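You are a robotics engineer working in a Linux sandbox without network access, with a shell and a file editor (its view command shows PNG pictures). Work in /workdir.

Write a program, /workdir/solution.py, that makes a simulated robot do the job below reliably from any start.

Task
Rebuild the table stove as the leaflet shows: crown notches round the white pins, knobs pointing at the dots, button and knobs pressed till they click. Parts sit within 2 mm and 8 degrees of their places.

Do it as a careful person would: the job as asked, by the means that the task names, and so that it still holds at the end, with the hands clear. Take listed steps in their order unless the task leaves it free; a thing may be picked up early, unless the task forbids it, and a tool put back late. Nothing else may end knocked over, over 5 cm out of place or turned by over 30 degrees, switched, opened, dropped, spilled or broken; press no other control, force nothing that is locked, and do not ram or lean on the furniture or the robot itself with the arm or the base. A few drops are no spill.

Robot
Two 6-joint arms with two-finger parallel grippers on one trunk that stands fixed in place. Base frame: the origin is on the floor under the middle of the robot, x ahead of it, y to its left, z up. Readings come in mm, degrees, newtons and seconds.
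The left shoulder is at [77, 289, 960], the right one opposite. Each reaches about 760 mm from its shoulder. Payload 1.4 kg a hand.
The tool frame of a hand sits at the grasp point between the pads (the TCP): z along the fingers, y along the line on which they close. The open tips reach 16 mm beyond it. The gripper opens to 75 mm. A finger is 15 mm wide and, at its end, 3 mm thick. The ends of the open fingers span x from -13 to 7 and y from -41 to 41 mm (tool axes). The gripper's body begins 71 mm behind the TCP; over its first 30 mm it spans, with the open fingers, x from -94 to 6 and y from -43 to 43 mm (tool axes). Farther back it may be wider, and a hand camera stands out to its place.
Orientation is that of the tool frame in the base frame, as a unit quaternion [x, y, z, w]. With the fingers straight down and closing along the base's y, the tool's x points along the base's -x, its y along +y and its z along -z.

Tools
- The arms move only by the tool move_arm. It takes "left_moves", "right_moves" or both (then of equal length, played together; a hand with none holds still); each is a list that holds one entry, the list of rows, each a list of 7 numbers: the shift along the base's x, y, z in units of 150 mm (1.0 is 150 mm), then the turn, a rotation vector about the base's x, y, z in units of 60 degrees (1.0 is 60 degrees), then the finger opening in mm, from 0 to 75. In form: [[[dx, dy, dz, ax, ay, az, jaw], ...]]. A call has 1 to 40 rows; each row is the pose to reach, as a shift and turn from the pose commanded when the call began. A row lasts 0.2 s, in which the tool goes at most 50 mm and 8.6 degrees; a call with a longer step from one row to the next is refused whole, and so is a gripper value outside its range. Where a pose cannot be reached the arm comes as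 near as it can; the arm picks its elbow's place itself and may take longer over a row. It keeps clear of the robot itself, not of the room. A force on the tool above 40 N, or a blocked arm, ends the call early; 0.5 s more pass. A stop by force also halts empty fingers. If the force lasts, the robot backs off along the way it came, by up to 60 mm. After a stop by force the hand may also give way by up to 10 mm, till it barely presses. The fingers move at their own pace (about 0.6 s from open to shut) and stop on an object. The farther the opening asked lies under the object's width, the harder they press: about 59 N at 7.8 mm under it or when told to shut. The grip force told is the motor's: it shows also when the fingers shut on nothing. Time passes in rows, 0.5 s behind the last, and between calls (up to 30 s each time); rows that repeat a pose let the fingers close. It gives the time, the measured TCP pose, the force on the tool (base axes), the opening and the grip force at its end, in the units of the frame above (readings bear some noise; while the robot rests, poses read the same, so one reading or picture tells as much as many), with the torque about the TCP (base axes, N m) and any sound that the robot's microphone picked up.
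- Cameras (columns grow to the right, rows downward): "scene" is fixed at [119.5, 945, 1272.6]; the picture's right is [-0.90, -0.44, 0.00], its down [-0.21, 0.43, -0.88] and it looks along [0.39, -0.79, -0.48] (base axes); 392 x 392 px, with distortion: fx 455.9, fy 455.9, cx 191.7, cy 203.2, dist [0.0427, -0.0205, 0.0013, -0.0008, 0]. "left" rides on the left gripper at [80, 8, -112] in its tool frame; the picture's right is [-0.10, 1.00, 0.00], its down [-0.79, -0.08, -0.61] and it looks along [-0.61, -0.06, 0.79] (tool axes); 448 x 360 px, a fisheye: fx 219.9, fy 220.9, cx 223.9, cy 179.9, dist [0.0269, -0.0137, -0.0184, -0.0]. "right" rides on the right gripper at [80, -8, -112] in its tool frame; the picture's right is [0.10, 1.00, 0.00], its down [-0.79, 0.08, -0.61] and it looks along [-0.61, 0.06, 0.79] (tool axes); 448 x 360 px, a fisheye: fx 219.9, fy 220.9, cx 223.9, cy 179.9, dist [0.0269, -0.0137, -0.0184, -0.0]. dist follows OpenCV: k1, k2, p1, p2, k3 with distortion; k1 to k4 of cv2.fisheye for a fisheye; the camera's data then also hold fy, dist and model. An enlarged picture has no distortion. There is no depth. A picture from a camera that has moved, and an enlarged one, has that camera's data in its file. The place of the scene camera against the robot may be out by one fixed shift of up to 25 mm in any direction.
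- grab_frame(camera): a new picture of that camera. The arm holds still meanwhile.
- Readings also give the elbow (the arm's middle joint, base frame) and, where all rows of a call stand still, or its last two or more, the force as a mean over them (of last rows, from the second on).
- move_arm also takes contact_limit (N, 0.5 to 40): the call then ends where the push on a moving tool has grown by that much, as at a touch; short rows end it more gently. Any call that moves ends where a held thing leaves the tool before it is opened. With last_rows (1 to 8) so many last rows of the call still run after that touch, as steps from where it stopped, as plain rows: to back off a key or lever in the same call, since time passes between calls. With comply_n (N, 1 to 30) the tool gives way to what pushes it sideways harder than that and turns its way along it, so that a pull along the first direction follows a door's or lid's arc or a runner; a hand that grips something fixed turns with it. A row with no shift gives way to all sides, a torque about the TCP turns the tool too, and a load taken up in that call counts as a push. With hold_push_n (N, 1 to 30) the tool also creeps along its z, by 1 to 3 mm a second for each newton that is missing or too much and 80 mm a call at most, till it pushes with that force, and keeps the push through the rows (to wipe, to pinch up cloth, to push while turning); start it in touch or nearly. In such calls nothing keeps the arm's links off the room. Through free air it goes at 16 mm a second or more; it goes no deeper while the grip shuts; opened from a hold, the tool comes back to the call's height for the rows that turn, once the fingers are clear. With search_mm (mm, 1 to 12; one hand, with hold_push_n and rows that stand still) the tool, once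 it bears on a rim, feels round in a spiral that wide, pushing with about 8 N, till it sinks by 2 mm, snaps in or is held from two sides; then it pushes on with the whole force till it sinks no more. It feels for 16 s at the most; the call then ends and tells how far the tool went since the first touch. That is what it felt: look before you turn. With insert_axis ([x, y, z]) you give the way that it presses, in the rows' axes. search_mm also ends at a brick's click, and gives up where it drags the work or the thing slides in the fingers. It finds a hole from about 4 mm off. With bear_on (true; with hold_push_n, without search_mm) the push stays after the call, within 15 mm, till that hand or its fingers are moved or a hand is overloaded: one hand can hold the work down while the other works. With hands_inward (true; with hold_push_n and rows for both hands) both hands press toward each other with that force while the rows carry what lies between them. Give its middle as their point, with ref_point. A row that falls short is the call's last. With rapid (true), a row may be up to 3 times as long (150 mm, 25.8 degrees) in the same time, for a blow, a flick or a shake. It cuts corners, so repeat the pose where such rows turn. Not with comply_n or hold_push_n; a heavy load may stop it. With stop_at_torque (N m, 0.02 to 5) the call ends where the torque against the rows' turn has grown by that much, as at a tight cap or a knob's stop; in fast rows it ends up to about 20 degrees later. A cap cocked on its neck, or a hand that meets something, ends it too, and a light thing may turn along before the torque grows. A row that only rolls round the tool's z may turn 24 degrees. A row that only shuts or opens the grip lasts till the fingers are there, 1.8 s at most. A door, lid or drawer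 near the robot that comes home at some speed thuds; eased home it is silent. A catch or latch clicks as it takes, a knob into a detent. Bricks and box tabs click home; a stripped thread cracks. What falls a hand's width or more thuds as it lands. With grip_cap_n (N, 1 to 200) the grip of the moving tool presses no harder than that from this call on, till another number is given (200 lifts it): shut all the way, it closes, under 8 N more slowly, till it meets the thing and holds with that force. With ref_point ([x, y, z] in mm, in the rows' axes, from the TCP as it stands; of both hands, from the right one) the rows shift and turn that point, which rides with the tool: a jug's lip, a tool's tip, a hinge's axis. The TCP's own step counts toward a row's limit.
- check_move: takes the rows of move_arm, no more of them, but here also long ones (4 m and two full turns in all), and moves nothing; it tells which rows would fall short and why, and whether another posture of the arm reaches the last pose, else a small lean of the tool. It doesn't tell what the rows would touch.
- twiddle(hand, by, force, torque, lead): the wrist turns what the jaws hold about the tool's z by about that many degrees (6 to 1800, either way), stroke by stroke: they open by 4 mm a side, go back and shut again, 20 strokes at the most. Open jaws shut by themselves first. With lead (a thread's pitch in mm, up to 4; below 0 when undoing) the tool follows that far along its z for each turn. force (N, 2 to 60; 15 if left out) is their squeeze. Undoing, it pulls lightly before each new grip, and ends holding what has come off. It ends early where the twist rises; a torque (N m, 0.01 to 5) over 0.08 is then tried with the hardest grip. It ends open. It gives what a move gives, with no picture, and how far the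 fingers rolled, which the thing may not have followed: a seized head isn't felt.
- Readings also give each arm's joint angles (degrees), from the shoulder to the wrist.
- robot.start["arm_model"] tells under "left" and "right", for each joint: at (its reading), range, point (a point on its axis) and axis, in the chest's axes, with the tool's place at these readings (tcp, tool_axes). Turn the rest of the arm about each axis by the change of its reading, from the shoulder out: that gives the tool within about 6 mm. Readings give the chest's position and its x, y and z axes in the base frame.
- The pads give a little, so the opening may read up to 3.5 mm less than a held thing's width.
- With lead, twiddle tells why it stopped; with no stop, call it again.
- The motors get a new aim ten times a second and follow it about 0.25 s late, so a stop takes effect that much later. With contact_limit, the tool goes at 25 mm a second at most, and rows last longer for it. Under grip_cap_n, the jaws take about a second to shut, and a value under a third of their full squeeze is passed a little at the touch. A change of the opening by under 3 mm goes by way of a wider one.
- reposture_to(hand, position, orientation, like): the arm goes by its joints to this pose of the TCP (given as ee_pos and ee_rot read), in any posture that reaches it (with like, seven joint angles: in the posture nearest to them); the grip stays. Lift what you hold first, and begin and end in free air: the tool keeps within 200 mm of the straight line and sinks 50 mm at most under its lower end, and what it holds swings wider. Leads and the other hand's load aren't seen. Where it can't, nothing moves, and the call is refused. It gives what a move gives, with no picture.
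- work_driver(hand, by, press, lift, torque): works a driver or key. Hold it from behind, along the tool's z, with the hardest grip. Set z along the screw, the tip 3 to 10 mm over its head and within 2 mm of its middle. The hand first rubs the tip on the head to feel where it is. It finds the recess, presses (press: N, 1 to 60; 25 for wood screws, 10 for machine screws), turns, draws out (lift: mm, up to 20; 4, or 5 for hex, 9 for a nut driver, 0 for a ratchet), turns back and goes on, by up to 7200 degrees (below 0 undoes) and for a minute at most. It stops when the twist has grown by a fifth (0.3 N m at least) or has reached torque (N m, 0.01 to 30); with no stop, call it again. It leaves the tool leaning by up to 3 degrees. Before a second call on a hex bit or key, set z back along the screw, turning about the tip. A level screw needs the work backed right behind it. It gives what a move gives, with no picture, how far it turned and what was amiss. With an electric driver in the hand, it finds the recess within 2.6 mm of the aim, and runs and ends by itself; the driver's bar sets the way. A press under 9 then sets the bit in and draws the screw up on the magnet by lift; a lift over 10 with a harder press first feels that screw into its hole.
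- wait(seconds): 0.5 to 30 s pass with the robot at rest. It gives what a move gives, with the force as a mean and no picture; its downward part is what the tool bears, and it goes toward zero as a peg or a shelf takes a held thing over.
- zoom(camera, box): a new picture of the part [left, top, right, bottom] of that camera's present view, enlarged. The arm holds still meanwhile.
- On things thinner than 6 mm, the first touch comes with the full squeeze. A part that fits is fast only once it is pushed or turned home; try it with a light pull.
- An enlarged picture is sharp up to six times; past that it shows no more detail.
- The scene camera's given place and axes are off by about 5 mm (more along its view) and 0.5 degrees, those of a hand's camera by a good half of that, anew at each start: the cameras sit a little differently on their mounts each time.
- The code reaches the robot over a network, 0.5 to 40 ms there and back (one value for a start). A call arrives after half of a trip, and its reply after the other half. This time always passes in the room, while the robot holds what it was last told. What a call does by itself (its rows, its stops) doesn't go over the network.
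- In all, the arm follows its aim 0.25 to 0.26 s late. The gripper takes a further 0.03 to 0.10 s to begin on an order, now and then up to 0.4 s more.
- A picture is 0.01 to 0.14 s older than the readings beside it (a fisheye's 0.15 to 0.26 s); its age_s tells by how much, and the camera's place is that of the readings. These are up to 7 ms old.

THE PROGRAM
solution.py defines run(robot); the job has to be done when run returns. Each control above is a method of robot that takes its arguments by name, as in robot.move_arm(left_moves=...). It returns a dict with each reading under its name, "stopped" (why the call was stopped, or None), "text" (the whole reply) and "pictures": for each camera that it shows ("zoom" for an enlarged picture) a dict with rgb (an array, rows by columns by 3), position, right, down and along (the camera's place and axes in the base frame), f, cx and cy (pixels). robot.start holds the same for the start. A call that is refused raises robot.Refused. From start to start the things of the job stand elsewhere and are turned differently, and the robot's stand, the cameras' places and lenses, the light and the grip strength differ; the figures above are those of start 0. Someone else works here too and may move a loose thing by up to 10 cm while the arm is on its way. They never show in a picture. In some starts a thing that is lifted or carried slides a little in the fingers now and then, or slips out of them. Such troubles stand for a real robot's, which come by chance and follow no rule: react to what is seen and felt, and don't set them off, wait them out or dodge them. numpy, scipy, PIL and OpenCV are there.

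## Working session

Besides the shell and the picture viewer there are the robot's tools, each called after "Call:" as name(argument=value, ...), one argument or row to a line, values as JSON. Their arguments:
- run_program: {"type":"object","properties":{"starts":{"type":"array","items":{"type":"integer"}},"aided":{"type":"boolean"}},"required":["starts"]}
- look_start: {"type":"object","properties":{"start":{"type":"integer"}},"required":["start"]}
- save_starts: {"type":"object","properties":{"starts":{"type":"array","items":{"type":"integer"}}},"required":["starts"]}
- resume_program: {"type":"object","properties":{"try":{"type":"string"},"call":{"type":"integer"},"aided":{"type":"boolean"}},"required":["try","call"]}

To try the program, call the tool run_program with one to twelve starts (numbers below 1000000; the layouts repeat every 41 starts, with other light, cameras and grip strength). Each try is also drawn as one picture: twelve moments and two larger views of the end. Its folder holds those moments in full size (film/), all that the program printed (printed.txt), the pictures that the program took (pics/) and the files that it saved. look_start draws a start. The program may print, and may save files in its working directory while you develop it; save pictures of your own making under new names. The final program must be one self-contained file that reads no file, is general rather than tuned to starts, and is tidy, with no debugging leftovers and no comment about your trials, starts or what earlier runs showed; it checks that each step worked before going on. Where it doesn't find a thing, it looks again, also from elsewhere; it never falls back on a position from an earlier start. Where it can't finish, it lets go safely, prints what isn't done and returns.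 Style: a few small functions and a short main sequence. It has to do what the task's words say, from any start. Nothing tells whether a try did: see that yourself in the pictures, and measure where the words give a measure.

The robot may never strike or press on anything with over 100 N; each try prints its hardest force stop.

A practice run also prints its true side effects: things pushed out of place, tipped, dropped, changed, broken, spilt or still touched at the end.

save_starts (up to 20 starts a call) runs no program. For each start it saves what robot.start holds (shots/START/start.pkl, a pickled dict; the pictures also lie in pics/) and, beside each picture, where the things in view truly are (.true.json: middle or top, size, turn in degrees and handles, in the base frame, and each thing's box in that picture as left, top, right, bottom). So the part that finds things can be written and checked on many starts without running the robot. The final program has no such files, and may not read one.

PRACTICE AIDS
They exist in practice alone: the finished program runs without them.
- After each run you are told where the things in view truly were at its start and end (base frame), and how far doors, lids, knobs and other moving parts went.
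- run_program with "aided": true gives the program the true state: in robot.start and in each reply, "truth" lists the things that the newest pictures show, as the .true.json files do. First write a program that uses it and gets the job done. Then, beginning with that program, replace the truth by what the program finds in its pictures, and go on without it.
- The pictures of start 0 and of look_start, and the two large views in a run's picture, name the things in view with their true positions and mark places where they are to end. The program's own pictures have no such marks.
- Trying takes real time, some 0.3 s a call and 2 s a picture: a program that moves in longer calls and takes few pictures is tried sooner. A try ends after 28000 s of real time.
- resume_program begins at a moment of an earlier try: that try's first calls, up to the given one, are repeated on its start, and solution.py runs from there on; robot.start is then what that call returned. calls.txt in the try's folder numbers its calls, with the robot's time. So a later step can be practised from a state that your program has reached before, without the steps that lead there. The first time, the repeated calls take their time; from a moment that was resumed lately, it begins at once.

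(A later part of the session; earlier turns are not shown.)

```bash
cd /workdir; ls; wc -l src/*
```

```text
dev
pics
runs
shots
solution.py
src
start0
v
   89 src/s1_geo.py
   50 src/s2_kin.py
  104 src/s3_shape.py
  152 src/s4_things.py
  148 src/s5_view.py
  146 src/s6_arm.py
  140 src/s7_cal.py
  253 src/s8_bench.py
  127 src/s9a_plan.py
  329 src/s9b_act.py
 1538 total
```

```bash
cd /workdir; cat src/s1_geo.py src/s2_kin.py src/s3_shape.py
```

```text
"""Rebuilds the table stove in the leaflet's order: crowns, flame rings, caps, pan supports, button and knobs.

Each arm is first calibrated on pictures of the stove. Every part is then found by fitting its shape to the hand
camera's pictures, measured again in the fingers, set on its seat and checked there. Units: mm, degrees, newtons.
Poses are 4 x 4 matrices; most functions also take arrays of them.
"""
from contextlib import suppress
from dataclasses import dataclass, replace
from functools import cached_property

import cv2
import numpy as np
from numpy.linalg import inv, norm
from scipy.optimize import least_squares
from scipy.spatial.transform import Rotation


# ---------------------------------------------------------------- geometry

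def sin(degrees):
    return np.sin(np.radians(degrees))


def cos(degrees):
    return np.cos(np.radians(degrees))


def angle(y, x):
    return np.degrees(np.arctan2(y, x))


def unit(v):
    return v / (norm(v, axis=-1, keepdims=True) + 1e-12)


def shift(x, y, z):
    pose = np.zeros(np.broadcast(x, y, z).shape + (4, 4)) + np.eye(4)
    pose[..., 0, 3], pose[..., 1, 3], pose[..., 2, 3] = x, y, z
    return pose


def turn(axis, degrees):
    i, j = {"x": (1, 2), "y": (2, 0), "z": (0, 1)}[axis]
    pose = np.zeros(np.shape(degrees) + (4, 4)) + np.eye(4)
    pose[..., i, i] = pose[..., j, j] = cos(degrees)
    pose[..., j, i], pose[..., i, j] = sin(degrees), -sin(degrees)
    return pose


def pose_of(rotation, position):
    pose = shift(*np.moveaxis(np.asarray(position, float), -1, 0))
    pose[..., :3, :3] = rotation.as_matrix()
    return pose


def from_twist(twist):
    """The pose for six numbers: a rotation vector, then a shift."""
    return pose_of(Rotation.from_rotvec(twist[..., :3], degrees=True), twist[..., 3:])


def to_twist(pose):
    return np.concatenate([Rotation.from_matrix(pose[..., :3, :3]).as_rotvec(degrees=True), pose[..., :3, 3]], -1)


def apply(pose, points):
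    points = np.asarray(points, float)
    origin = pose[..., :3, 3] if points.ndim == 1 else pose[..., None, :3, 3]
    return points @ np.swapaxes(pose[..., :3, :3], -1, -2) + origin


def apart(a, b):
    """Distance and angle between two poses."""
    twist = to_twist(inv(a) @ b)
    return norm(twist[3:]), norm(twist[:3])


def lean(pose):
    """Angle between a pose's z axis and the vertical."""
    return np.degrees(np.arccos(np.clip(pose[..., 2, 2], -1, 1)))


def heading(pose):
    return angle(pose[..., 1, 0] - pose[..., 0, 1], pose[..., 0, 0] + pose[..., 1, 1])


def raised(pose, height):
    return shift(0, 0, height) @ pose


# ---------------------------------------------------------------- the arm's kinematics

UPPER_ARM, FOREARM, ELBOW_OFFSET = 264.0, np.hypot(245, 60), angle(60, 245)
JOINT_LOW = np.array([-140, -80, 29, -85, -84, -115])
JOINT_HIGH = np.array([140, 112, 168, 85, 84, 115])
FINGERS_DOWN = turn("y", 180)


def forward(foot, joints):
    """Tool pose for the six joint angles of the arm that stands at foot."""
    swing, shoulder, elbow, wrist, yaw, roll = np.moveaxis(joints, -1, 0)
    forearm, pitch = shoulder + elbow - ELBOW_OFFSET, shoulder + elbow + wrist - 90
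    out = 20 + UPPER_ARM * sin(shoulder) + FOREARM * sin(forearm) + 74.2 * cos(pitch)
    up = UPPER_ARM * cos(shoulder) + FOREARM * cos(forearm) - 74.2 * sin(pitch)
    hand = turn("y", pitch) @ turn("z", yaw) @ turn("x", roll) @ turn("y", 90) @ shift(44, 0, 166.2)
    return shift(*foot) @ turn("z", swing) @ shift(out, 0, up) @ hand


def inverse(foot, tool):
    """Joint angles for a tool pose. Beyond its reach the elbow comes out straight, which is outside its limits."""
    x, y, z = np.moveaxis(apply(tool, [-44, 0, -166.2]) - foot, -1, 0)
    swing = angle(y, x)
    hand = turn("z", -swing) @ tool
    pitch, yaw = angle(-hand[..., 2, 2], hand[..., 0, 2]), np.degrees(np.arcsin(np.clip(hand[..., 1, 2], -1, 1)))
    rest = turn("z", -yaw) @ turn("y", -pitch) @ hand
    out, up = np.hypot(x, y) - 20 - 74.2 * cos(pitch), z + 74.2 * sin(pitch)
    cosine = (out ** 2 + up ** 2 - UPPER_ARM ** 2 - FOREARM ** 2) / (2 * UPPER_ARM * FOREARM)
    bend = np.degrees(np.arccos(np.clip(cosine, -1, 1)))
    shoulder = angle(out, up) - angle(FOREARM * sin(bend), UPPER_ARM + FOREARM * cos(bend))
    elbow = bend + ELBOW_OFFSET
    roll = angle(rest[..., 2, 1], rest[..., 1, 1])
    return np.stack([swing, shoulder, elbow, pitch + 90 - shoulder - elbow, yaw, roll], -1)


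def nudge(joints, way):
    """The change of the joints that shifts the tool by a short way, to first order."""
    return (inverse(-0.001 * way, forward(np.zeros(3), joints)) - joints) / 0.001


def sag(flaws, joints):
    """Errors of the joint readings: six offsets, and a give under the arm's weight."""
    _, shoulder, elbow, wrist, yaw, _ = np.moveaxis(joints, -1, 0)
    pitch = shoulder + elbow + wrist - 90
    at_wrist = cos(pitch) * (0.9 + 0.45 * cos(yaw))
    at_elbow = at_wrist + 4.7 * sin(shoulder + elbow - ELBOW_OFFSET)
    at_shoulder = at_elbow + 7.7 * sin(shoulder)
    torques = np.stack([0 * yaw, at_shoulder, at_elbow, at_wrist, -0.45 * sin(pitch) * sin(yaw), 0 * yaw], -1)
    return flaws[:6] + torques * np.r_[0, flaws[6:10], 0]


# ---------------------------------------------------------------- shapes

def circle(x, y, z, radius):
    around = np.arange(0, 360, 22.5)
    return np.c_[x + radius * cos(around), y + radius * sin(around), z + 0 * around]


class Shape:
    """The edges that a camera sees of a thing.

    bodies: (x, y, profile) of turned solids. A profile is a loop of corners (radius, height), from the bottom outward;
    a corner with a third entry is too soft or dark to show unless it forms the outline.
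    marks: lines of points drawn on the thing.  wires: (radius, line of points) of round rods.
    notch: half the width of a cut in the rim on the x axis.
    plate: (points, outward headings, profile) of a straight-sided plate.
    """

    def __init__(self, bodies=(), marks=(), wires=(), notch=0.0, plate=((), (), ())):
        rims, walls, slabs = [np.empty((0, 13))] + [self.rim(*plate, k) for k in range(1, len(plate[2]) - 1)], [], []
        self.hulls = [np.array(line) + [0, 0, r] for r, line in wires]
        for x, y, corners in bodies:
            profile = np.array([corner[:2] for corner in corners], float)
            for k, ((r, z), (dr, dz)) in enumerate(zip(profile, np.roll(profile, -1, 0) - profile)):
                if r > 0:
                    rim = self.rim((x, y), np.linspace(0, 360, int(np.clip(4 * r, 12, 72)), endpoint=False), corners, k)
                    rims.append(rim[(abs(rim[:, 1]) >= notch) | (rim[:, 0] < 0.8 * profile[:, 0].max())])
                self.hulls.append(np.vstack([circle(x, y, z, r), circle(x, y, z + dz, r + dr)]))
                if r > 0 and dz > 3:
                    walls += [(x, y, r + t * dr, z + t * dz, dr / dz, side)
                              for t in np.linspace(0.2, 0.8, int(dz / 2)) for side in (1, -1)]
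            slabs += [(x, y, *slab) for slab in self.slices(profile)]
        self.marks = np.vstack([np.empty((0, 6))] + [self.sample(line, 1.0) for line in marks])
        self.wires = np.vstack([np.empty((0, 7))] + [np.insert(self.sample(line, 3.0), 6, r, 1) for r, line in wires])
        self.rims = np.vstack(rims)
        self.walls, self.slabs = np.reshape(walls, (-1, 6)).T, np.reshape(slabs, (-1, 6)).T
        self.points = np.vstack([self.rims[:, :3], self.wires[:, :3]])
        self.radius, self.height = norm(self.points[:, :2], axis=1).max(), self.points[:, 2].max()
        self.middle = np.array([0, 0, self.height / 2])

    @staticmethod
    def rim(origins, outward, corners, k):
        """A profile's corner along a rim: rows of point, direction, the normals of its two faces, and whether it shows."""
        before, (r, z), after = (np.array(corners[n % len(corners)][:2]) for n in (k - 1, k, k + 1))
        x, y, ones = cos(outward), sin(outward), np.ones(len(outward))
        faces = [np.c_[up * x, up * y, -out * ones] for out, up in ((r, z) - before, after - (r, z))]
        return np.c_[origins + r * np.c_[x, y], z * ones, -y, x, 0 * ones, faces[0], faces[1], ones * (len(corners[k]) == 2)]

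    @staticmethod
    def sample(line, gap):
        """Points along a line, each with the line's direction."""
        line = np.array(line, float)
        return np.array([np.r_[a + (b - a) * (k + 0.5) / n, unit(b - a)] for a, b in zip(line, line[1:])
                         for n in [max(1, round(norm(b - a) / gap))] for k in range(n)])

    @staticmethod
    def slices(profile):
        """Flat rings (inner and outer radius, bottom, top) that fill a turned solid."""
        (r0, z0), (r1, z1) = profile.T, np.roll(profile, -1, 0).T
        levels = np.unique(z0)
        for low, high in zip(levels, levels[1:]):
            k = (z0 < (low + high) / 2) != (z1 < (low + high) / 2)
            radii = np.array([np.sort(r0[k] + (z - z0[k]) / (z1[k] - z0[k]) * (r1[k] - r0[k])) for z in (low, high)])
            yield radii[:, 0].max() + 0.05 if radii[:, 0].any() else -1, radii[:, -1].min() - 0.05, low + 0.02, high - 0.02

    def hidden(self, points, eye):
        x, y, inner, outer, low, high = self.slabs
        ray = eye - points + 1e-6
        x, y, dx, dy = points[:, :1] - x, points[:, 1:2] - y, ray[:, :1], ray[:, 1:2]
        a, b = (low - points[:, 2:]) / ray[:, 2:], (high - points[:, 2:]) / ray[:, 2:]
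        enter, leave = np.maximum(np.minimum(a, b), 0), np.minimum(np.maximum(a, b), 1)
        nearest = np.clip(-(x * dx + y * dy) / (dx * dx + dy * dy), enter, leave)
        r0, r1, r = ((x + t * dx) ** 2 + (y + t * dy) ** 2 for t in (enter, leave, nearest))
        return ((leave > enter) & (r < outer * abs(outer)) & (np.maximum(r0, r1) > inner * abs(inner))).any(1)

    def edges(self, eye):
        """Rows of point and direction for the edges and outlines seen from eye."""
        x, y, r, z, slope, side = self.walls
        grazing = (r + slope * (eye[2] - z)) / np.hypot(eye[0] - x, eye[1] - y)
        a = angle(eye[1] - y, eye[0] - x) + side * np.degrees(np.arccos(np.clip(grazing, -1, 1)))
        walls = np.c_[x + r * cos(a), y + r * sin(a), z, slope * cos(a), slope * sin(a), 1 + 0 * a][abs(grazing) < 0.95]
        across = unit(np.cross(self.wires[:, 3:6], eye - self.wires[:, :3])) * self.wires[:, 6:]
        wires = [self.wires[:, :6] + sign * np.c_[across, 0 * across] for sign in (1, -1)]
        before, after = (((eye - self.rims[:, :3]) * self.rims[:, k:k + 3]).sum(1) > 0 for k in (6, 9))
        rims = self.rims[np.where(self.rims[:, 12], before | after, before != after), :6]
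        edges = np.vstack([rims, walls, self.marks, *wires])
        return edges[~self.hidden(edges[:, :3], eye)]


class Assembly:
    """The edges of several things, each a shape and a pose, as far as they lie within span of a middle."""
    radius = 25.0

    def __init__(self, members, middle, span):
        self.members, self.middle, self.span = members, middle, span

    def edges(self, eye):
        edges = [shape.edges(apply(inv(pose), eye)) for shape, pose in self.members]
        edges = np.vstack([np.c_[apply(pose, own[:, :3]), own[:, 3:] @ pose[:3, :3].T] for own, (_, pose) in zip(edges, self.members)])
        edges = edges[norm(edges[:, :2] - self.middle[:2], axis=1) < self.span]
        for shape, pose in self.members:
            edges = edges[~shape.hidden(apply(inv(pose), edges[:, :3]), apply(inv(pose), eye))]
        return edges
```

```bash
cd /workdir; cat src/s4_things.py src/s5_view.py
```

```text
# ---------------------------------------------------------------- the things of the job

TABLE, BOARD, STOVE_TOP = 740.0, 748.0, 802.0
BURNER_Y, SOCKET, STEM_X = 88.0, 45.0, -115.0
SOCKETS = np.array([(x * SOCKET, side * BURNER_Y + y * SOCKET, 3.5) for side in (1, -1) for x in (1, -1) for y in (1, -1)])
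SOFT = None


def peg(radius, height, chamfer):
    return [(0, 0), (radius, 0), (radius, height - chamfer, SOFT), (radius - chamfer, height, SOFT), (0, height)]


def stove_shape(large_side):
    """The bare stove. Its frame lies on the top between the burners, with x toward the white pins."""
    bodies = [(x, y, [(0, 0), (7.3, 0), (7.3, 5.1, SOFT), (0, 5.1)]) for x, y, _ in SOCKETS]
    for side, radius, bore, pin in ((large_side, 21, 11.25, 25.1), (-large_side, 15.95, 8.3, 20.1)):
        y = side * BURNER_Y
        base = [(0, 0), (radius, 0), (radius, 13.1), (radius - 0.5, 13.6), (bore + 1.2, 13.6), (bore, 12.4),
                (bore, 1, SOFT), (0, 1)]
        bodies += [(0, y, [(0, -1), (46.95, 0), (0, 0)]), (0, y, base), (pin, y, peg(1.8, 25, 1)),
                   (STEM_X, y, peg(2.9, 10.6, 1.2)), (-90.45, y, [(0, -1), (2.8, 0.1), (0, 0.1)])]
    border = np.array([(x, y, way) for x, way in ((-147.95, 180), (92.25, 0)) for y in range(-168, 169, 4)]
                      + [(x, y, way) for y, way in ((-180, -90), (180, 90)) for x in range(-136, 82, 4)])
    edge = [(-9, -8.2), (-0.8, -8.2, SOFT), (0, -7.4, SOFT), (0, -4, SOFT), (-1.2, -1.2, SOFT), (-4, 0, SOFT), (-9, 0)]
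    return Shape(bodies + [(STEM_X, 0, peg(2.9, 10.6, 1.2))], plate=(border[:, :2], border[:, 2], edge))


def crown_shape(rim, spigot, hub, hole):
    profile = [(hole, 0, SOFT), (spigot - 1.5, 0, SOFT), (spigot, 1.5, SOFT), (spigot, 13, SOFT), (rim, 13), (rim, 20),
               (rim - 1, 21), (hub, 21, SOFT), (hub, 24.5), (hub - 1, 25.5), (hole, 25.5)]
    notch = [(rim - 1.2, 3, 21.05), (rim - 8, 3, 21.05), (rim - 8, -3, 21.05), (rim - 1.2, -3, 21.05)]
    return Shape([(0, 0, profile)], [notch], notch=3.3)


def ring_shape(rim, hole):
    return Shape([(0, 0, [(hole + 0.8, 0, SOFT), (rim - 0.5, 0, SOFT), (rim, 0.45), (rim, 10.55), (rim - 0.5, 11.05), (hole + 0.8, 11.05),
                          (hole, 10.25), (hole, 0.8)])])


def cap_shape(rim, spigot):
    dome = [(0.7 * rim, 11, SOFT), (0.35 * rim, 11.8, SOFT), (0, 12)]
    return Shape([(0, 0, [(0, 0), (spigot - 1, 0), (spigot, 1), (spigot, 5.5, SOFT), (rim, 5.5), (rim, 10)] + dome)])


def support_shape():
    legs = [(2.75, [(x, y, 0), (x, y, 49.2), (0.47 * x, 0.47 * y, 50)]) for x in (SOCKET, -SOCKET) for y in (SOCKET, -SOCKET)]
    return Shape(wires=legs + [(2.8, [(63.65 * cos(a), 63.65 * sin(a), 19.9) for a in range(0, 361, 15)])])


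def knob_shape():
    pointer = [(1, 1.2, 21.5), (13, 1.2, 21.5), (13, -1.2, 21.5), (1, -1.2, 21.5), (1, 1.2, 21.5)]
    return Shape([(0, 0, [(0, 0), (16.95, 0), (16.95, 4), (14.95, 6.1), (14, 18, SOFT), (12.45, 21), (0, 21)])], [pointer])


def button_shape():
    return Shape([(0, 0, [(0, 0), (8.5, 0, SOFT), (8.97, 0.5, SOFT), (8.97, 15, SOFT), (7.5, 17, SOFT), (0, 17)])])


@dataclass(eq=False)
class Kind:
    name: str
    shape: Shape
    width: float    # between the fingers
    waist: float    # height at which it is gripped
    turns: int      # in how many headings it fits its seat; 0 for any
    count: int = 1

    @property
    def spin_leeway(self):
        """How far a fit may turn the part about its axis. A notch or pointer is too small to be found that way."""
        return 6 if self.turns > 1 else 0.03


CROWNS = [Kind("large crown", crown_shape(28.95, 11, 14.95, 7.95), 58, 15, 1),
          Kind("small crown", crown_shape(23.95, 8, 9.95, 4.95), 48, 15, 1)]
RINGS = [Kind("large flame ring", ring_shape(21.45, 15.45), 42, 7.2, 0), Kind("small flame ring", ring_shape(16.47, 10.46), 32, 7.2, 0)]
CAPS = [Kind("large cap", cap_shape(26.05, 14.9), 52, 7.2, 0), Kind("small cap", cap_shape(21, 9.9), 42, 7.2, 0)]
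SUPPORT = Kind("pan support", support_shape(), 5.6, 46, 4, 2)
KNOB = Kind("knob", knob_shape(), 28, 12, 1, 2)
BUTTON = Kind("button", button_shape(), 18, 10, 0)
KINDS = CROWNS + RINGS + CAPS + [SUPPORT, KNOB, BUTTON]


def finger_hulls(gap):
    """Corner points, in the tool frame, of convex pieces that enclose the fingers and the gripper's body."""
    levels = [(16.5, -1.5, 3.2), (-14, -16, 9), (-45, -42, 22), (-66, -75, 28)]
    rings = {side: [[(x, side * (gap / 2 + y), z) for x in (7.5, back) for y in (0, thick)] for z, back, thick in levels]
             for side in (1, -1)}
    body = [(x, y, z) for x in (8, -94) for y in (-65, 65) for z in (-64, -110)]
    return [np.array(a + b) for ring in rings.values() for a, b in zip(ring, ring[1:])] + [np.array(body)]


def hand_points(gap):
    """Points on the hand's outside, in the tool frame. The first fourteen lie on the fingertips."""
    finger = [(7, 1.5, 16), (3, 1.5, 16), (-1, 1.5, 16), (-4, 2, 9), (7, 2, 9), (7, 3, 2), (-7, 3, 2), (7, 7, -15), (-16, 7, -15), (7, 14, -35), (-31, 14, -35),
              (7, 26, -60), (-35, 26, -60), (-72, 26, -60)]
    fingers = [(x, side * (gap / 2 + y), z) for x, y, z in finger for side in (1, -1)]
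    body = [(x, y, -71) for x in (6, -44, -94) for y in (-50, 0, 50)]
    wrist = [(-44 + x, y, z) for z in (-120, -180, -240) for x, y in ((40, 0), (0, 42), (0, -42), (-60, 0))]
    camera = [(x, y, z) for x, z in ((89, -104), (70, -119), (104, -124)) for y in (-20, 20)] + [(35, 0, -122)]
    return np.array(fingers + body + wrist + camera, float)


def block(x0, x1, y0, y1, top):
    return np.array([(x0, y0, top), (x1, y0, top), (x1, y1, top), (x0, y1, top)], float)


ROBOT_BASE = [block(0, 150, -420, 420, 900), block(0, 120, 245, 355, 1020), block(0, 120, -355, -245, 1020)]


def surroundings(x, y, doubt=0, parts=()):
    """What stands round a stove whose box is at x, y: the robot's base, the leaflet that leans back, and the walls.

    parts: (x, y, radius) of loose things. The leaflet's place is known only roughly, but it ends short of them.
    """
    beside = [(at - y, radius + 18) for ahead, at, radius in parts if ahead + radius + 18 > x + 145]
    right = max([-258 - doubt] + [at + room for at, room in beside if at < -200])
    left = min([198 + doubt] + [at - room for at, room in beside if at > 150])
    leaflet = [block(x + 145 + 0.55 * z, x + 420, y + right, y + left, TABLE + z + 14) for z in range(0, 266, 14)]
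    return ROBOT_BASE + leaflet + [block(0, 960, -800, y - 730 + doubt / 2, 2000), block(x + 420, 960, -800, 800, 2000)]


class Terrain:
    """A height map, in cells of 2 mm, of all that the hand has to keep off.

    Each obstacle is a set of points, whose hull and top count. They stand on the ground, a height or a map of heights.
    """
    SIZE = (480, 800)

    def __init__(self, obstacles, ground=TABLE):
        heights = np.zeros(self.SIZE, np.float32)
        for points in sorted(obstacles, key=lambda points: points[:, 2].max()):
            cv2.fillConvexPoly(heights, cv2.convexHull(self.cells(points)[:, ::-1].copy()), float(points[:, 2].max()))
        self.heights = np.maximum(heights, ground).astype(np.float32)
        self.widened = {margin: cv2.dilate(self.heights, disc(margin + 1)) for margin in (2, 6, 16)}

    @classmethod
    def cells(cls, points):
        return np.clip(np.round((points[..., :2] + [0, 800]) / 2), 0, np.array(cls.SIZE) - 1).astype(np.int32)

    @classmethod
    def places(cls, height):
        return np.stack(np.broadcast_arrays(*(2.0 * np.indices(cls.SIZE) - [[[0]], [[800]]]), height), -1)

    def depth(self, points, margin):
        """How deep points lie in the obstacles, these being widened by a margin of 2, 6 or 16 mm."""
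        i, j = np.moveaxis(self.cells(points), -1, 0)
        return self.widened[margin][i, j] - points[..., 2]


def disc(diameter):
    return cv2.getStructuringElement(cv2.MORPH_ELLIPSE, (int(diameter) | 1,) * 2)
# ---------------------------------------------------------------- fitting shapes to pictures


class View:
    """An enlarged picture and the place of the camera that took it."""

    def __init__(self, picture, pose):
        self.rgb, self.pose, self.eye = np.asarray(picture["rgb"]), pose, pose[:3, 3]
        self.focal, self.centre = picture["f"], np.array([picture["cx"], picture["cy"]])
        self.tones = cv2.GaussianBlur(self.rgb.astype(np.float32), (0, 0), 0.7)
        self.clear = np.pad(np.ones(np.array(self.rgb.shape[:2]) - 6, np.uint8), 3)

    def project(self, points):
        local = apply(inv(self.pose), points)
        return self.centre + self.focal * local[..., :2] / np.maximum(local[..., 2:], 1.0)

    def onto(self, pixels, height):
        """Where the rays through these pixels meet a level plane."""
        flat = (np.asarray(pixels, float) - self.centre) / self.focal
        rays = np.concatenate([flat, np.ones_like(flat[..., :1])], -1) @ self.pose[:3, :3].T
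        return self.eye + rays * (height - self.eye[2]) / np.minimum(rays[..., 2:], -1e-3)

    def scale(self, point):
        """Pixels per mm at a point."""
        return self.focal / max(apply(inv(self.pose), point)[2], 1.0)

    def cover(self, points):
        """Leaves what lies behind these points out of later fits."""
        hull = cv2.convexHull(np.clip(self.project(points), -9000, 9000).astype(np.int32))
        cv2.fillConvexPoly(self.clear, hull, 0)
        cv2.polylines(self.clear, [hull], True, 0, 5)

    def shows(self, pixels):
        u, v = np.clip(np.round(pixels), 0, np.array(self.clear.shape[::-1]) - 1).astype(int).T
        return self.clear[v, u].T > 0

    @cached_property
    def ridges(self):
        """For eight directions, how much each pixel looks like a sharp edge across that direction."""
        sharp = self.tones - cv2.GaussianBlur(self.tones, (0, 0), 3)
        dx, dy = (cv2.Sobel(sharp, -1, *order) / (8 * np.sqrt(self.tones + 8)) for order in ((1, 0), (0, 1)))
        xx, xy, yy = (cv2.GaussianBlur((a * b).sum(2), (0, 0), 1) for a, b in ((dx, dx), (dx, dy), (dy, dy)))
        strength, way = np.hypot(xx - yy, 2 * xy) ** 0.5, np.arctan2(2 * xy, xx - yy)
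        layers = [np.minimum(strength / 0.1, 1) * np.exp(2.5 * (np.cos(way - k * np.pi / 4) - 1)) for k in range(8)]
        return [np.where(self.clear, layer, 0.1).astype(np.float32) for layer in layers]

    def trace(self, pose, edges):
        """Pixels of a thing's edge points, and the unit normals of the edges there."""
        pixels = self.project(apply(pose, edges[:, :3]))
        along = unit(self.project(apply(pose, edges[:, :3] + 0.1 * edges[:, 3:])) - pixels)
        return pixels, along[:, ::-1] * [1, -1]

    def steps(self, pixels, normals, offsets):
        """How sharply the colour changes across each edge, at these offsets from it."""
        pitch = offsets[1] - offsets[0]
        across = pixels[:, None] + np.r_[offsets[0] - pitch, offsets, offsets[-1] + pitch][:, None] * normals[:, None]
        along = (normals[:, ::-1] * [1, -1])[:, None]
        tones = sum(cv2.remap(self.tones, (across + k * along).astype(np.float32), None, cv2.INTER_LINEAR,
                              borderMode=cv2.BORDER_REPLICATE) for k in (-1.5, 0, 1.5)) / 3
        return norm((tones[:, 2:] - tones[:, :-2]) / np.sqrt(tones.mean(1, keepdims=True) + 8), axis=2) / (4 * pitch)

    def nearest_edges(self, pixels, normals, reach):
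        """Offset to the likeliest edge within reach pixels of each point, and how much that edge counts."""
        pitch = max(0.5, reach / 10)
        offsets = np.arange(-np.ceil(reach / pitch) - 1, np.ceil(reach / pitch) + 2) * pitch
        steps = self.steps(pixels, normals, offsets)
        before, peak, after = steps[:, :-2], steps[:, 1:-1], steps[:, 2:]
        merit = ((peak >= before) & (peak > after)) * np.minimum(peak, 0.6) * np.exp(-1.4 * (offsets[1:-1] / reach) ** 2)
        best = np.arange(len(pixels)), merit.argmax(1)
        fine = 0.5 * (before - after)[best] / np.minimum((before - 2 * peak + after)[best], -1e-6)
        weight = np.clip((peak[best] - 0.07) / 0.3, 0, 1) * (merit[best] > 0) * self.shows(pixels)
        return offsets[1:-1][best[1]] + pitch * np.clip(fine, -0.5, 0.5), weight


@dataclass
class Fit:
    pose: np.ndarray
    score: float            # share of the visible edges that the picture bears out
    seen: float             # share of the edges that is in view
    certainty: np.ndarray   # inverse covariance of a twist in the thing's own frame


def refine(view, shape, pose, reaches, leeway, expected=None):
    """Draws a shape's edges onto the picture's, in rounds of shrinking reach (pixels).

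    leeway: how far (six numbers, as a twist) the pose may well lie from the expected one.
    """
    expected = pose if expected is None else expected
    prior = np.diag(1 / np.square(leeway, dtype=float))
    for k, reach in enumerate(reaches):
        if k % 3 == 0:
            edges = shape.edges(apply(inv(pose), view.eye))
            points = edges[:, :3]
        pixels, normals = view.trace(pose, edges)
        offsets, weights = view.nearest_edges(pixels, normals, reach)
        slopes = np.stack([((view.project(apply(pose, points + 0.01 * axis)) - pixels) * normals).sum(1) / 0.01
                           for axis in np.eye(3)], 1)
        slopes = np.c_[np.radians(np.cross(points, slopes)), slopes]
        pull, twist, spread = prior @ to_twist(inv(expected) @ pose), np.zeros(6), 0.3 * reach
        for _ in range(5):
            trust = weights / (spread ** 2 + (offsets - slopes @ twist) ** 2) / 4
            certainty = slopes.T @ (trust[:, None] * slopes) + prior
            twist = np.linalg.solve(certainty, slopes.T @ (trust * offsets) - pull)
        pose = pose @ from_twist(twist)
    shown = view.shows(pixels)
    score = (weights * np.exp(-0.5 * ((offsets - slopes @ twist) / 0.6) ** 2)).sum() / max(shown.sum(), 30)
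    return Fit(pose, score, shown.mean(), certainty)


def search(view, shape, poses, play):
    """Slides each pose level, by up to play mm, to where its edges meet the picture's best. Best pose first."""
    middles = apply(poses, shape.middle)
    grain = max(1.0, view.scale(middles[0]) * shape.radius / 13)
    steps = [cv2.resize(cv2.dilate(layer, np.ones((int(grain) | 1,) * 2)), None, fx=1 / grain, fy=1 / grain,
                        interpolation=cv2.INTER_AREA) for layer in view.ridges]
    reach = int(play * view.scale(middles[0]) / grain) + 1
    steps = np.pad([cv2.GaussianBlur(layer, (0, 0), 0.6) for layer in steps], [(0, 0)] + [(2 * reach + 1,) * 2] * 2,
                   constant_values=0.1)
    windows = np.lib.stride_tricks.sliding_window_view(steps, (2 * reach + 1,) * 2, (1, 2))
    found = []
    for pose, middle in zip(poses, middles):
        edges = shape.edges(apply(inv(pose), view.eye))
        pixels, normals = view.trace(pose, edges[::len(edges) // 120 + 1])
        u, v = np.clip(np.round((pixels + 0.5) / grain + 0.5) + reach, 0, np.array(windows.shape[2:0:-1]) - 1).astype(int).T
        merits = windows[np.round(angle(*normals.T[::-1]) / 22.5).astype(int) % 8, v, u].mean(0)
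        pixel = view.project(middle) + grain * (np.array(np.unravel_index(merits.argmax(), merits.shape))[::-1] - reach)
        found.append((merits.max(), shift(*view.onto(pixel, middle[2]) - middle) @ pose))
    return [pose for _, pose in sorted(found, key=lambda entry: -entry[0])]


def close_in(view, shape, pose, leeway, expected=None):
    """Refines a pose that is right to within about a tenth of the thing's radius."""
    first = max(3.0, view.scale(pose[:3, 3]) * shape.radius / 9)
    return refine(view, shape, pose, np.r_[np.geomspace(first, 2, 7), 2, 2], leeway, expected)


def spun(view, shape, pose):
    """The pose, turned about its axis to where the picture shows the shape's marks; and how clearly it does."""
    poses = pose @ turn("z", np.arange(0, 360, 2.0))
    marks = np.concatenate([apply(poses, shape.marks[:, :3]), shape.marks[:, 3:] @ np.swapaxes(poses[:, :3, :3], 1, 2)], 2)
    pixels, normals = view.trace(np.eye(4), marks.reshape(-1, 6))
    grain = max(0.5, 0.25 * view.scale(pose[:3, 3]))
    shown = view.shows(pixels) & ~shape.hidden(apply(inv(pose), marks[..., :3].reshape(-1, 3)), apply(inv(pose), view.eye))
    steps = np.minimum(view.steps(pixels, normals, grain * np.arange(-2, 3)).max(1), 0.9) * shown
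    merits = steps.reshape(len(poses), -1).mean(1)
    return poses[merits.argmax()], merits.max() - np.roll(merits, -merits.argmax())[12:-12].max()
```

```bash
cd /workdir; cat src/s6_arm.py src/s7_cal.py
```

```text
# ---------------------------------------------------------------- an arm with its camera

class Arm:
    """Moves by true poses: what the motors read is corrected by the flaws that calibration has found.

    flaws: ten numbers for the joints' sag, a twist of the camera on its mount, and a shift of the tool.
    """

    def __init__(self, robot, side):
        self.robot, self.side = robot, side
        self.foot = np.array([60.0, 300.0 if side == "left" else -300.0, 960.0])
        self.flaws, self.jaw, self.sounds = np.zeros(19), 75.0, ""
        self.note(robot.start)
        self.aim = self.reading
        self.fisheye = robot.start["pictures"][side]
        self.mount = inv(self.reading) @ self.camera_reading(self.fisheye)

    @staticmethod
    def camera_reading(picture):
        axes = np.transpose([picture["right"], picture["down"], picture["along"]])
        return pose_of(Rotation.from_matrix(axes), picture["position"])

    def note(self, reply):
        self.reading = pose_of(Rotation.from_quat(reply[self.side + "_ee_rot"]), reply[self.side + "_ee_pos"])
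        self.gap, self.force = reply[self.side + "_finger_gap"], np.array(reply[self.side + "_contact_force"])

    @property
    def joints(self):
        return inverse(self.foot, self.reading)

    @property
    def tool(self):
        return self.tool_at(self.joints)

    @property
    def lens(self):
        """The camera's pose in the tool frame."""
        return self.mount @ from_twist(self.flaws[10:16])

    def tool_at(self, joints):
        return forward(self.foot, joints + sag(self.flaws, joints) + nudge(joints, self.flaws[16:]))

    def joints_near(self, tool):
        joints = inverse(self.foot + self.flaws[16:], tool)
        return joints - sag(self.flaws, joints - sag(self.flaws, joints))

    def joints_for(self, tool):
        """The joint readings at which the tool truly has this pose."""
        joints = wanted = self.joints_near(tool)
        for _ in range(5):
            joints = joints + wanted - self.joints_near(self.tool_at(np.maximum(joints, JOINT_LOW - 4)))
        return joints

    def leeway(self, tool):
        """Degrees that are left to the nearest limit of a joint, as it reads or as it truly stands."""
        read, true = self.joints_near(tool), inverse(self.foot, tool)
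        steady = 0.33 * (read[..., 2] - ELBOW_OFFSET) - abs(true - read - sag(self.flaws, read))[..., 2]
        both = np.array([read, true])
        return np.minimum(np.minimum(both - JOINT_LOW, JOINT_HIGH - both).min((0, -1)), 2 * steady)

    def rows(self, readings):
        turns = Rotation.from_matrix(readings[:, :3, :3] @ self.aim[:3, :3].T).as_rotvec(degrees=True)
        rows = np.c_[(readings[:, :3, 3] - self.aim[:3, 3]) / 150, turns / 60, np.full(len(turns), self.jaw)]
        return {self.side + "_moves": [rows.tolist()]}

    def play(self, readings, **options):
        """Commands these poses, one a row."""
        reply = self.robot.move_arm(**self.rows(readings), **options)
        self.note(reply)
        self.sounds += reply["text"].partition("heard:")[2].partition("\n")[0]
        self.aim = self.reading if reply["stopped"] or "out of reach" in reply["text"] else readings[-1]
        return reply

    def slide(self, target, step=12.0, **options):
        """Moves on a straight line by as much as the tool is off the target."""
        end = forward(self.foot, self.joints_for(target))
        way = end[:3, 3] - self.reading[:3, 3]
        spin = Rotation.from_matrix(end[:3, :3] @ self.reading[:3, :3].T).as_rotvec(degrees=True)
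        count = int(max(norm(way) / step, norm(spin) / 5)) + 1
        parts = np.arange(1, count + 1)[:, None] / count
        turned = Rotation.from_rotvec(parts * spin, degrees=True) * Rotation.from_matrix(self.aim[:3, :3])
        return self.play(pose_of(turned, self.aim[:3, 3] + parts * way), **options)

    def settle(self, target, step=12.0, within=0.8):
        """Slides to the target and takes out what friction leaves. False if something stopped the hand."""
        for _ in range(3):
            if self.slide(target, step)["stopped"]:
                return False
            if apart(self.tool, target)[0] < within:
                break
        return True

    def route(self, target, terrain, points):
        """Poses to command, by the joints, on a way that the shoulder lifts just enough to clear the terrain."""
        start, end = inverse(self.foot, self.aim), self.joints_for(target)
        options = []
        for lift in range(0, 33, 4):
            corners = np.array([start, start, end, end]) - np.outer([0, lift, lift, 0], np.eye(6)[1])
            way = np.vstack([np.linspace(a, b, 30) for a, b in zip(corners, corners[1:])])
            depth = terrain.depth(apply(self.tool_at(way[30:60]), points), 16).max()
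            options.append((max(depth + 15, 0) + lift / 100, way))
        way = min(options, key=lambda option: option[0])[1]
        poses = forward(self.foot, way)
        steps = to_twist(inv(poses[:-1]) @ poses[1:])
        rows = np.cumsum(np.r_[0, np.maximum(norm(steps[:, 3:], axis=1) / 40, norm(steps[:, :3], axis=1) / 7) + 1e-9])
        count = int(rows[-1]) + 1
        times = np.r_[np.arange(1, count), count - 0.3, count, count, count] * rows[-1] / count
        return forward(self.foot, np.stack([np.interp(times, rows, joint) for joint in way.T], 1))

    def travel(self, target, terrain, load=()):
        """Goes to a pose in free air; load: points, in the tool frame, of what the hand holds. Halts if that is lost."""
        points, gap = np.vstack([hand_points(self.gap), np.reshape(load, (-1, 3))]), self.gap
        for _ in range(3):
            poses = self.route(target, terrain, points)
            for chunk in np.array_split(poses, len(poses) // 24 + 1):
                if self.play(chunk)["stopped"]:
                    break
            if len(load) and self.gap < 0.5 * gap:
                break
            distance, turned = apart(self.tool, target)
            if distance < 7 and turned < 2.5:
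                return True
            self.aim = self.reading
        return False

    def set_jaw(self, opening, rows=1, **options):
        self.jaw = float(np.clip(opening, 0, 75))
        return self.play(np.array([self.aim] * rows), **options)

    def look(self, points):
        """An enlarged picture that takes in these points."""
        x, y, z = apply(inv(self.tool @ self.lens), points).T
        spread = self.fisheye["f"] * np.arctan2(np.hypot(x, y), z) / np.hypot(x, y)
        pixels = np.c_[self.fisheye["cx"] + x * spread, self.fisheye["cy"] + y * spread]
        size = np.array(np.shape(self.fisheye["rgb"])[1::-1])
        low, high = np.clip(pixels.min(0), 0, size), np.clip(pixels.max(0), 0, size)
        half = np.clip((high - low).max() / 2, 38, 160)
        middle = np.clip((low + high) / 2, half, size - half)
        picture = self.robot.zoom(camera=self.side, box=np.r_[middle - half, middle + half].tolist())["pictures"]["zoom"]
        self.reading = self.camera_reading(picture) @ inv(self.mount)
        view = View(picture, self.tool @ self.lens)
        for hull in finger_hulls(self.gap):
            view.cover(apply(self.tool, hull))
        return view


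# ---------------------------------------------------------------- finding the stove and calibrating the arms

STOVE_SHAPES = {side: stove_shape(side) for side in (1, -1)}
STOVE_FIELD, STOVE_BOX, STOVE_MIDDLE = block(-135, 70, -160, 160, 0), block(-148, 92, -180, 180, 0), (-17, 0, 0)
GAS_INLET = block(92, 114, -152, -115, -20)
RANDOM = np.random.default_rng(0)


def lookouts(arm, terrain, count):
    """Postures with the hand high above the table and clear of all, and the tool's pose in each."""
    joints = RANDOM.uniform([-75, -25, 40, 35, -40, -100], [75, 70, 140, 120, 40, 100], (count, 6))
    joints[:, 3] += 90 - joints[:, 1] - joints[:, 2]
    joints = joints[abs(joints[:, 3]) < 82]
    tools = arm.tool_at(joints)
    points = apply(tools, hand_points(75)[::3])
    free = ((points[..., 2] > 905) & (terrain.depth(points, 16) < -35) & (points[..., 1] * np.sign(arm.foot[1]) > -260)
            & (abs(points[..., 1]) < 680) & (points[..., 0] + 0.7 * np.maximum(points[..., 2] - 960, 0) > 215)).all(1)
    joints, tools = joints[free], tools[free]
    free = arm.leeway(tools) > (5 if arm.flaws.any() else 25)
    return joints[free], tools[free]


def view_costs(arm, tools, target, distance):
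    """How poorly the camera shows a target: it should be at this distance, seen steeply and clear of the fingers."""
    cameras = tools @ arm.lens
    away = cameras[:, :3, 3] - target
    x, y, z = -np.einsum("nij,ni->jn", cameras[:, :3, :3], away)
    steep = angle(np.hypot(away[:, 0], away[:, 1]), away[:, 2])
    return (angle(x, z) / 14) ** 2 + ((angle(y, z) + 22) / 5) ** 2 + (norm(away, axis=1) / distance - 1) ** 2 * 30 + (steep / 25) ** 2


def dark_spots(view):
    """Pixels of the dark spots that are about as large as the stove's sockets."""
    grey = view.rgb.astype(np.float32).mean(2)
    around = cv2.morphologyEx(cv2.blur(grey, (3, 3)), cv2.MORPH_CLOSE, np.ones((41, 41)))
    _, _, stats, centres = cv2.connectedComponentsWithStats((grey < 0.42 * around).astype(np.uint8))
    areas = stats[:, 4] / np.square([view.scale(point) for point in view.onto(centres, STOVE_TOP)])
    return centres[(areas > 60) & (areas < 420) & (stats[:, 4] > 0.4 * stats[:, 2] * stats[:, 3]) & view.shows(centres)]


def socket_matches(view):
    """The likeliest ways to pair sockets with dark spots, as (sockets, pixels), the camera's tilt being in doubt."""
    spots, model, true_pose, found = dark_spots(view), SOCKETS[:, :2] @ [1, 1j], view.pose, {}
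    for tilt in [(a, b, 0, 0, 0, 0) for a in (0, -8, 8) for b in (0, -8, 8)] if len(spots) > 4 else []:
        view.pose = true_pose @ from_twist(np.array(tilt, float))
        places = view.onto(spots, STOVE_TOP + 4)[:, :2] @ [1, 1j]
        for i, j in ((0, 4), (2, 6), (0, 3), (4, 7), (1, 5)):
            factors = (model[j] - model[i]) / (places - places[:, None] + 1e-9)
            for first, second in np.argwhere(abs(np.log(abs(factors))) < 0.25):
                misses = abs(model[i] + (places - places[first]) * factors[first, second] - model[:, None])
                pairs = tuple(np.where(misses.min(1) < 10, misses.argmin(1), -1))
                key = min(pairs, pairs[::-1])
                found[key] = max(found.get(key, 0), np.maximum(1 - misses.min(1) / 20, 0).sum())
    view.pose = true_pose
    best = [np.array(pairs) for pairs in sorted(found, key=found.get, reverse=True)[:3]]
    return [(SOCKETS[pairs >= 0], spots[pairs[pairs >= 0]]) for pairs in best if (pairs >= 0).sum() > 4]


def find_stove(view, large_sides=(1, -1)):
    """The stove's fit in a picture and the side of its large burner, or None."""
    lens = np.array([[view.focal, 0, view.centre[0]], [0, view.focal, view.centre[1]], [0, 0, 1]])
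    found = []
    for sockets, pixels in socket_matches(view):
        _, spin, place = cv2.solvePnP(sockets, pixels, lens, None, flags=cv2.SOLVEPNP_SQPNP)
        pose = view.pose @ pose_of(Rotation.from_rotvec(spin.ravel()), place.ravel())
        if lean(pose) < 20:
            found += [(refine(view, STOVE_SHAPES[side], pose @ turn("z", half), (4, 3, 2, 2), (5,) * 3 + (20,) * 3), side)
                      for half in (0, 180) for side in large_sides]
    best = max(found, key=lambda candidate: candidate[0].score, default=None)
    return best if best and best[0].score > 0.3 and best[0].seen > 0.5 else None


def calibrate(sightings, stove):
    """Sets the arms' flaws so that all sightings agree, and returns the stove's pose.

    sightings: for each arm a list of (joint readings, the stove's pose in the camera's frame, weights).
    """
    spread = np.r_[1.5, [3.0] * 5, 0.4, 0.4, 1.5, 1.5, [0.35] * 3, [2.5] * 3, 30, 8, 8]
    ahead = np.array([0, 10, 90, 80, 0, 0.0])

    def stove_pose(x):
        return shift(x[0], x[1], STOVE_TOP + x[2]) @ turn("z", x[3])

    def misfit(x):
        errors = [x[2:3]]
        for (arm, seen), flaws in zip(sightings.items(), x[4:].reshape(-1, 19)):
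            arm.flaws = flaws
            errors += [flaws / spread, (arm.tool_at(ahead) - forward(arm.foot, ahead))[:3, 3] / 6]
            if seen:
                joints, poses, weights = map(np.array, zip(*seen))
                twists = to_twist(inv(arm.tool_at(joints) @ arm.lens @ poses) @ stove_pose(x))
                errors.append(np.einsum("nij,nj->ni", weights, twists).ravel())
        return np.concatenate(errors)

    start = np.r_[stove[:2, 3], 0, heading(stove), np.concatenate([arm.flaws for arm in sightings])]
    solution = least_squares(misfit, start, loss="soft_l1", f_scale=2.0, ftol=1e-4, x_scale="jac").x
    misfit(solution)
    return stove_pose(solution)


def sighting(arm, view, fit):
    doubt = inv(fit.certainty) + np.diag(np.square([0.15] * 3 + [0.5] * 3))
    return arm.joints, inv(view.pose) @ fit.pose, np.linalg.cholesky(inv(doubt)).T


def study_stove(arms):
    """Looks at the stove from many postures of each arm. Returns its pose and its large burner's side, or None."""
    sightings, stove, sides = {arm: [] for arm in arms}, None, (1, -1)
    terrain = Terrain(surroundings(380, 200, 150), 860)
    park(arms[1], terrain)
    for arm in arms:
        visited = []
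        for attempt in range(14):
            guess = shift(480 + 80 * sin(140 * attempt), 170 - 80 * sin(230 * attempt), STOVE_TOP)
            field = apply(guess, block(-230, 230, -270, 270, 0)) if stove is None else apply(stove, STOVE_FIELD)
            joints, tools = lookouts(arm, terrain, 30000)
            costs = view_costs(arm, tools, field.mean(0), 340 if stove is None else 260)
            for posture in visited:
                costs += 14 * np.exp(-np.square((joints - posture) / [30, 30, 45, 45, 40, 80]).sum(1))
            visited.append(joints[costs.argmin()])
            arm.travel(tools[costs.argmin()], terrain)
            margin = 1.1 if len(sightings[arm]) > 1 else 1.35
            view = arm.look(field.mean(0) + margin * (field - field.mean(0)))
            found = find_stove(view, sides)
            if found:
                sightings[arm].append(sighting(arm, view, found[0]))
                stove, sides = calibrate(sightings, found[0].pose if stove is None else stove), found[1:]
            if len(sightings[arm]) == 7:
                break
        else:
            return None
        terrain = Terrain(surroundings(*apply(stove, STOVE_MIDDLE)[:2]), 860)
        park(arm, terrain)
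    return stove, sides[0]


def park(arm, terrain):
    arm.travel(arm.tool_at(np.array([30 if arm.side == "left" else -10, -35, 115, 60, 0, 0.0])), terrain)
```

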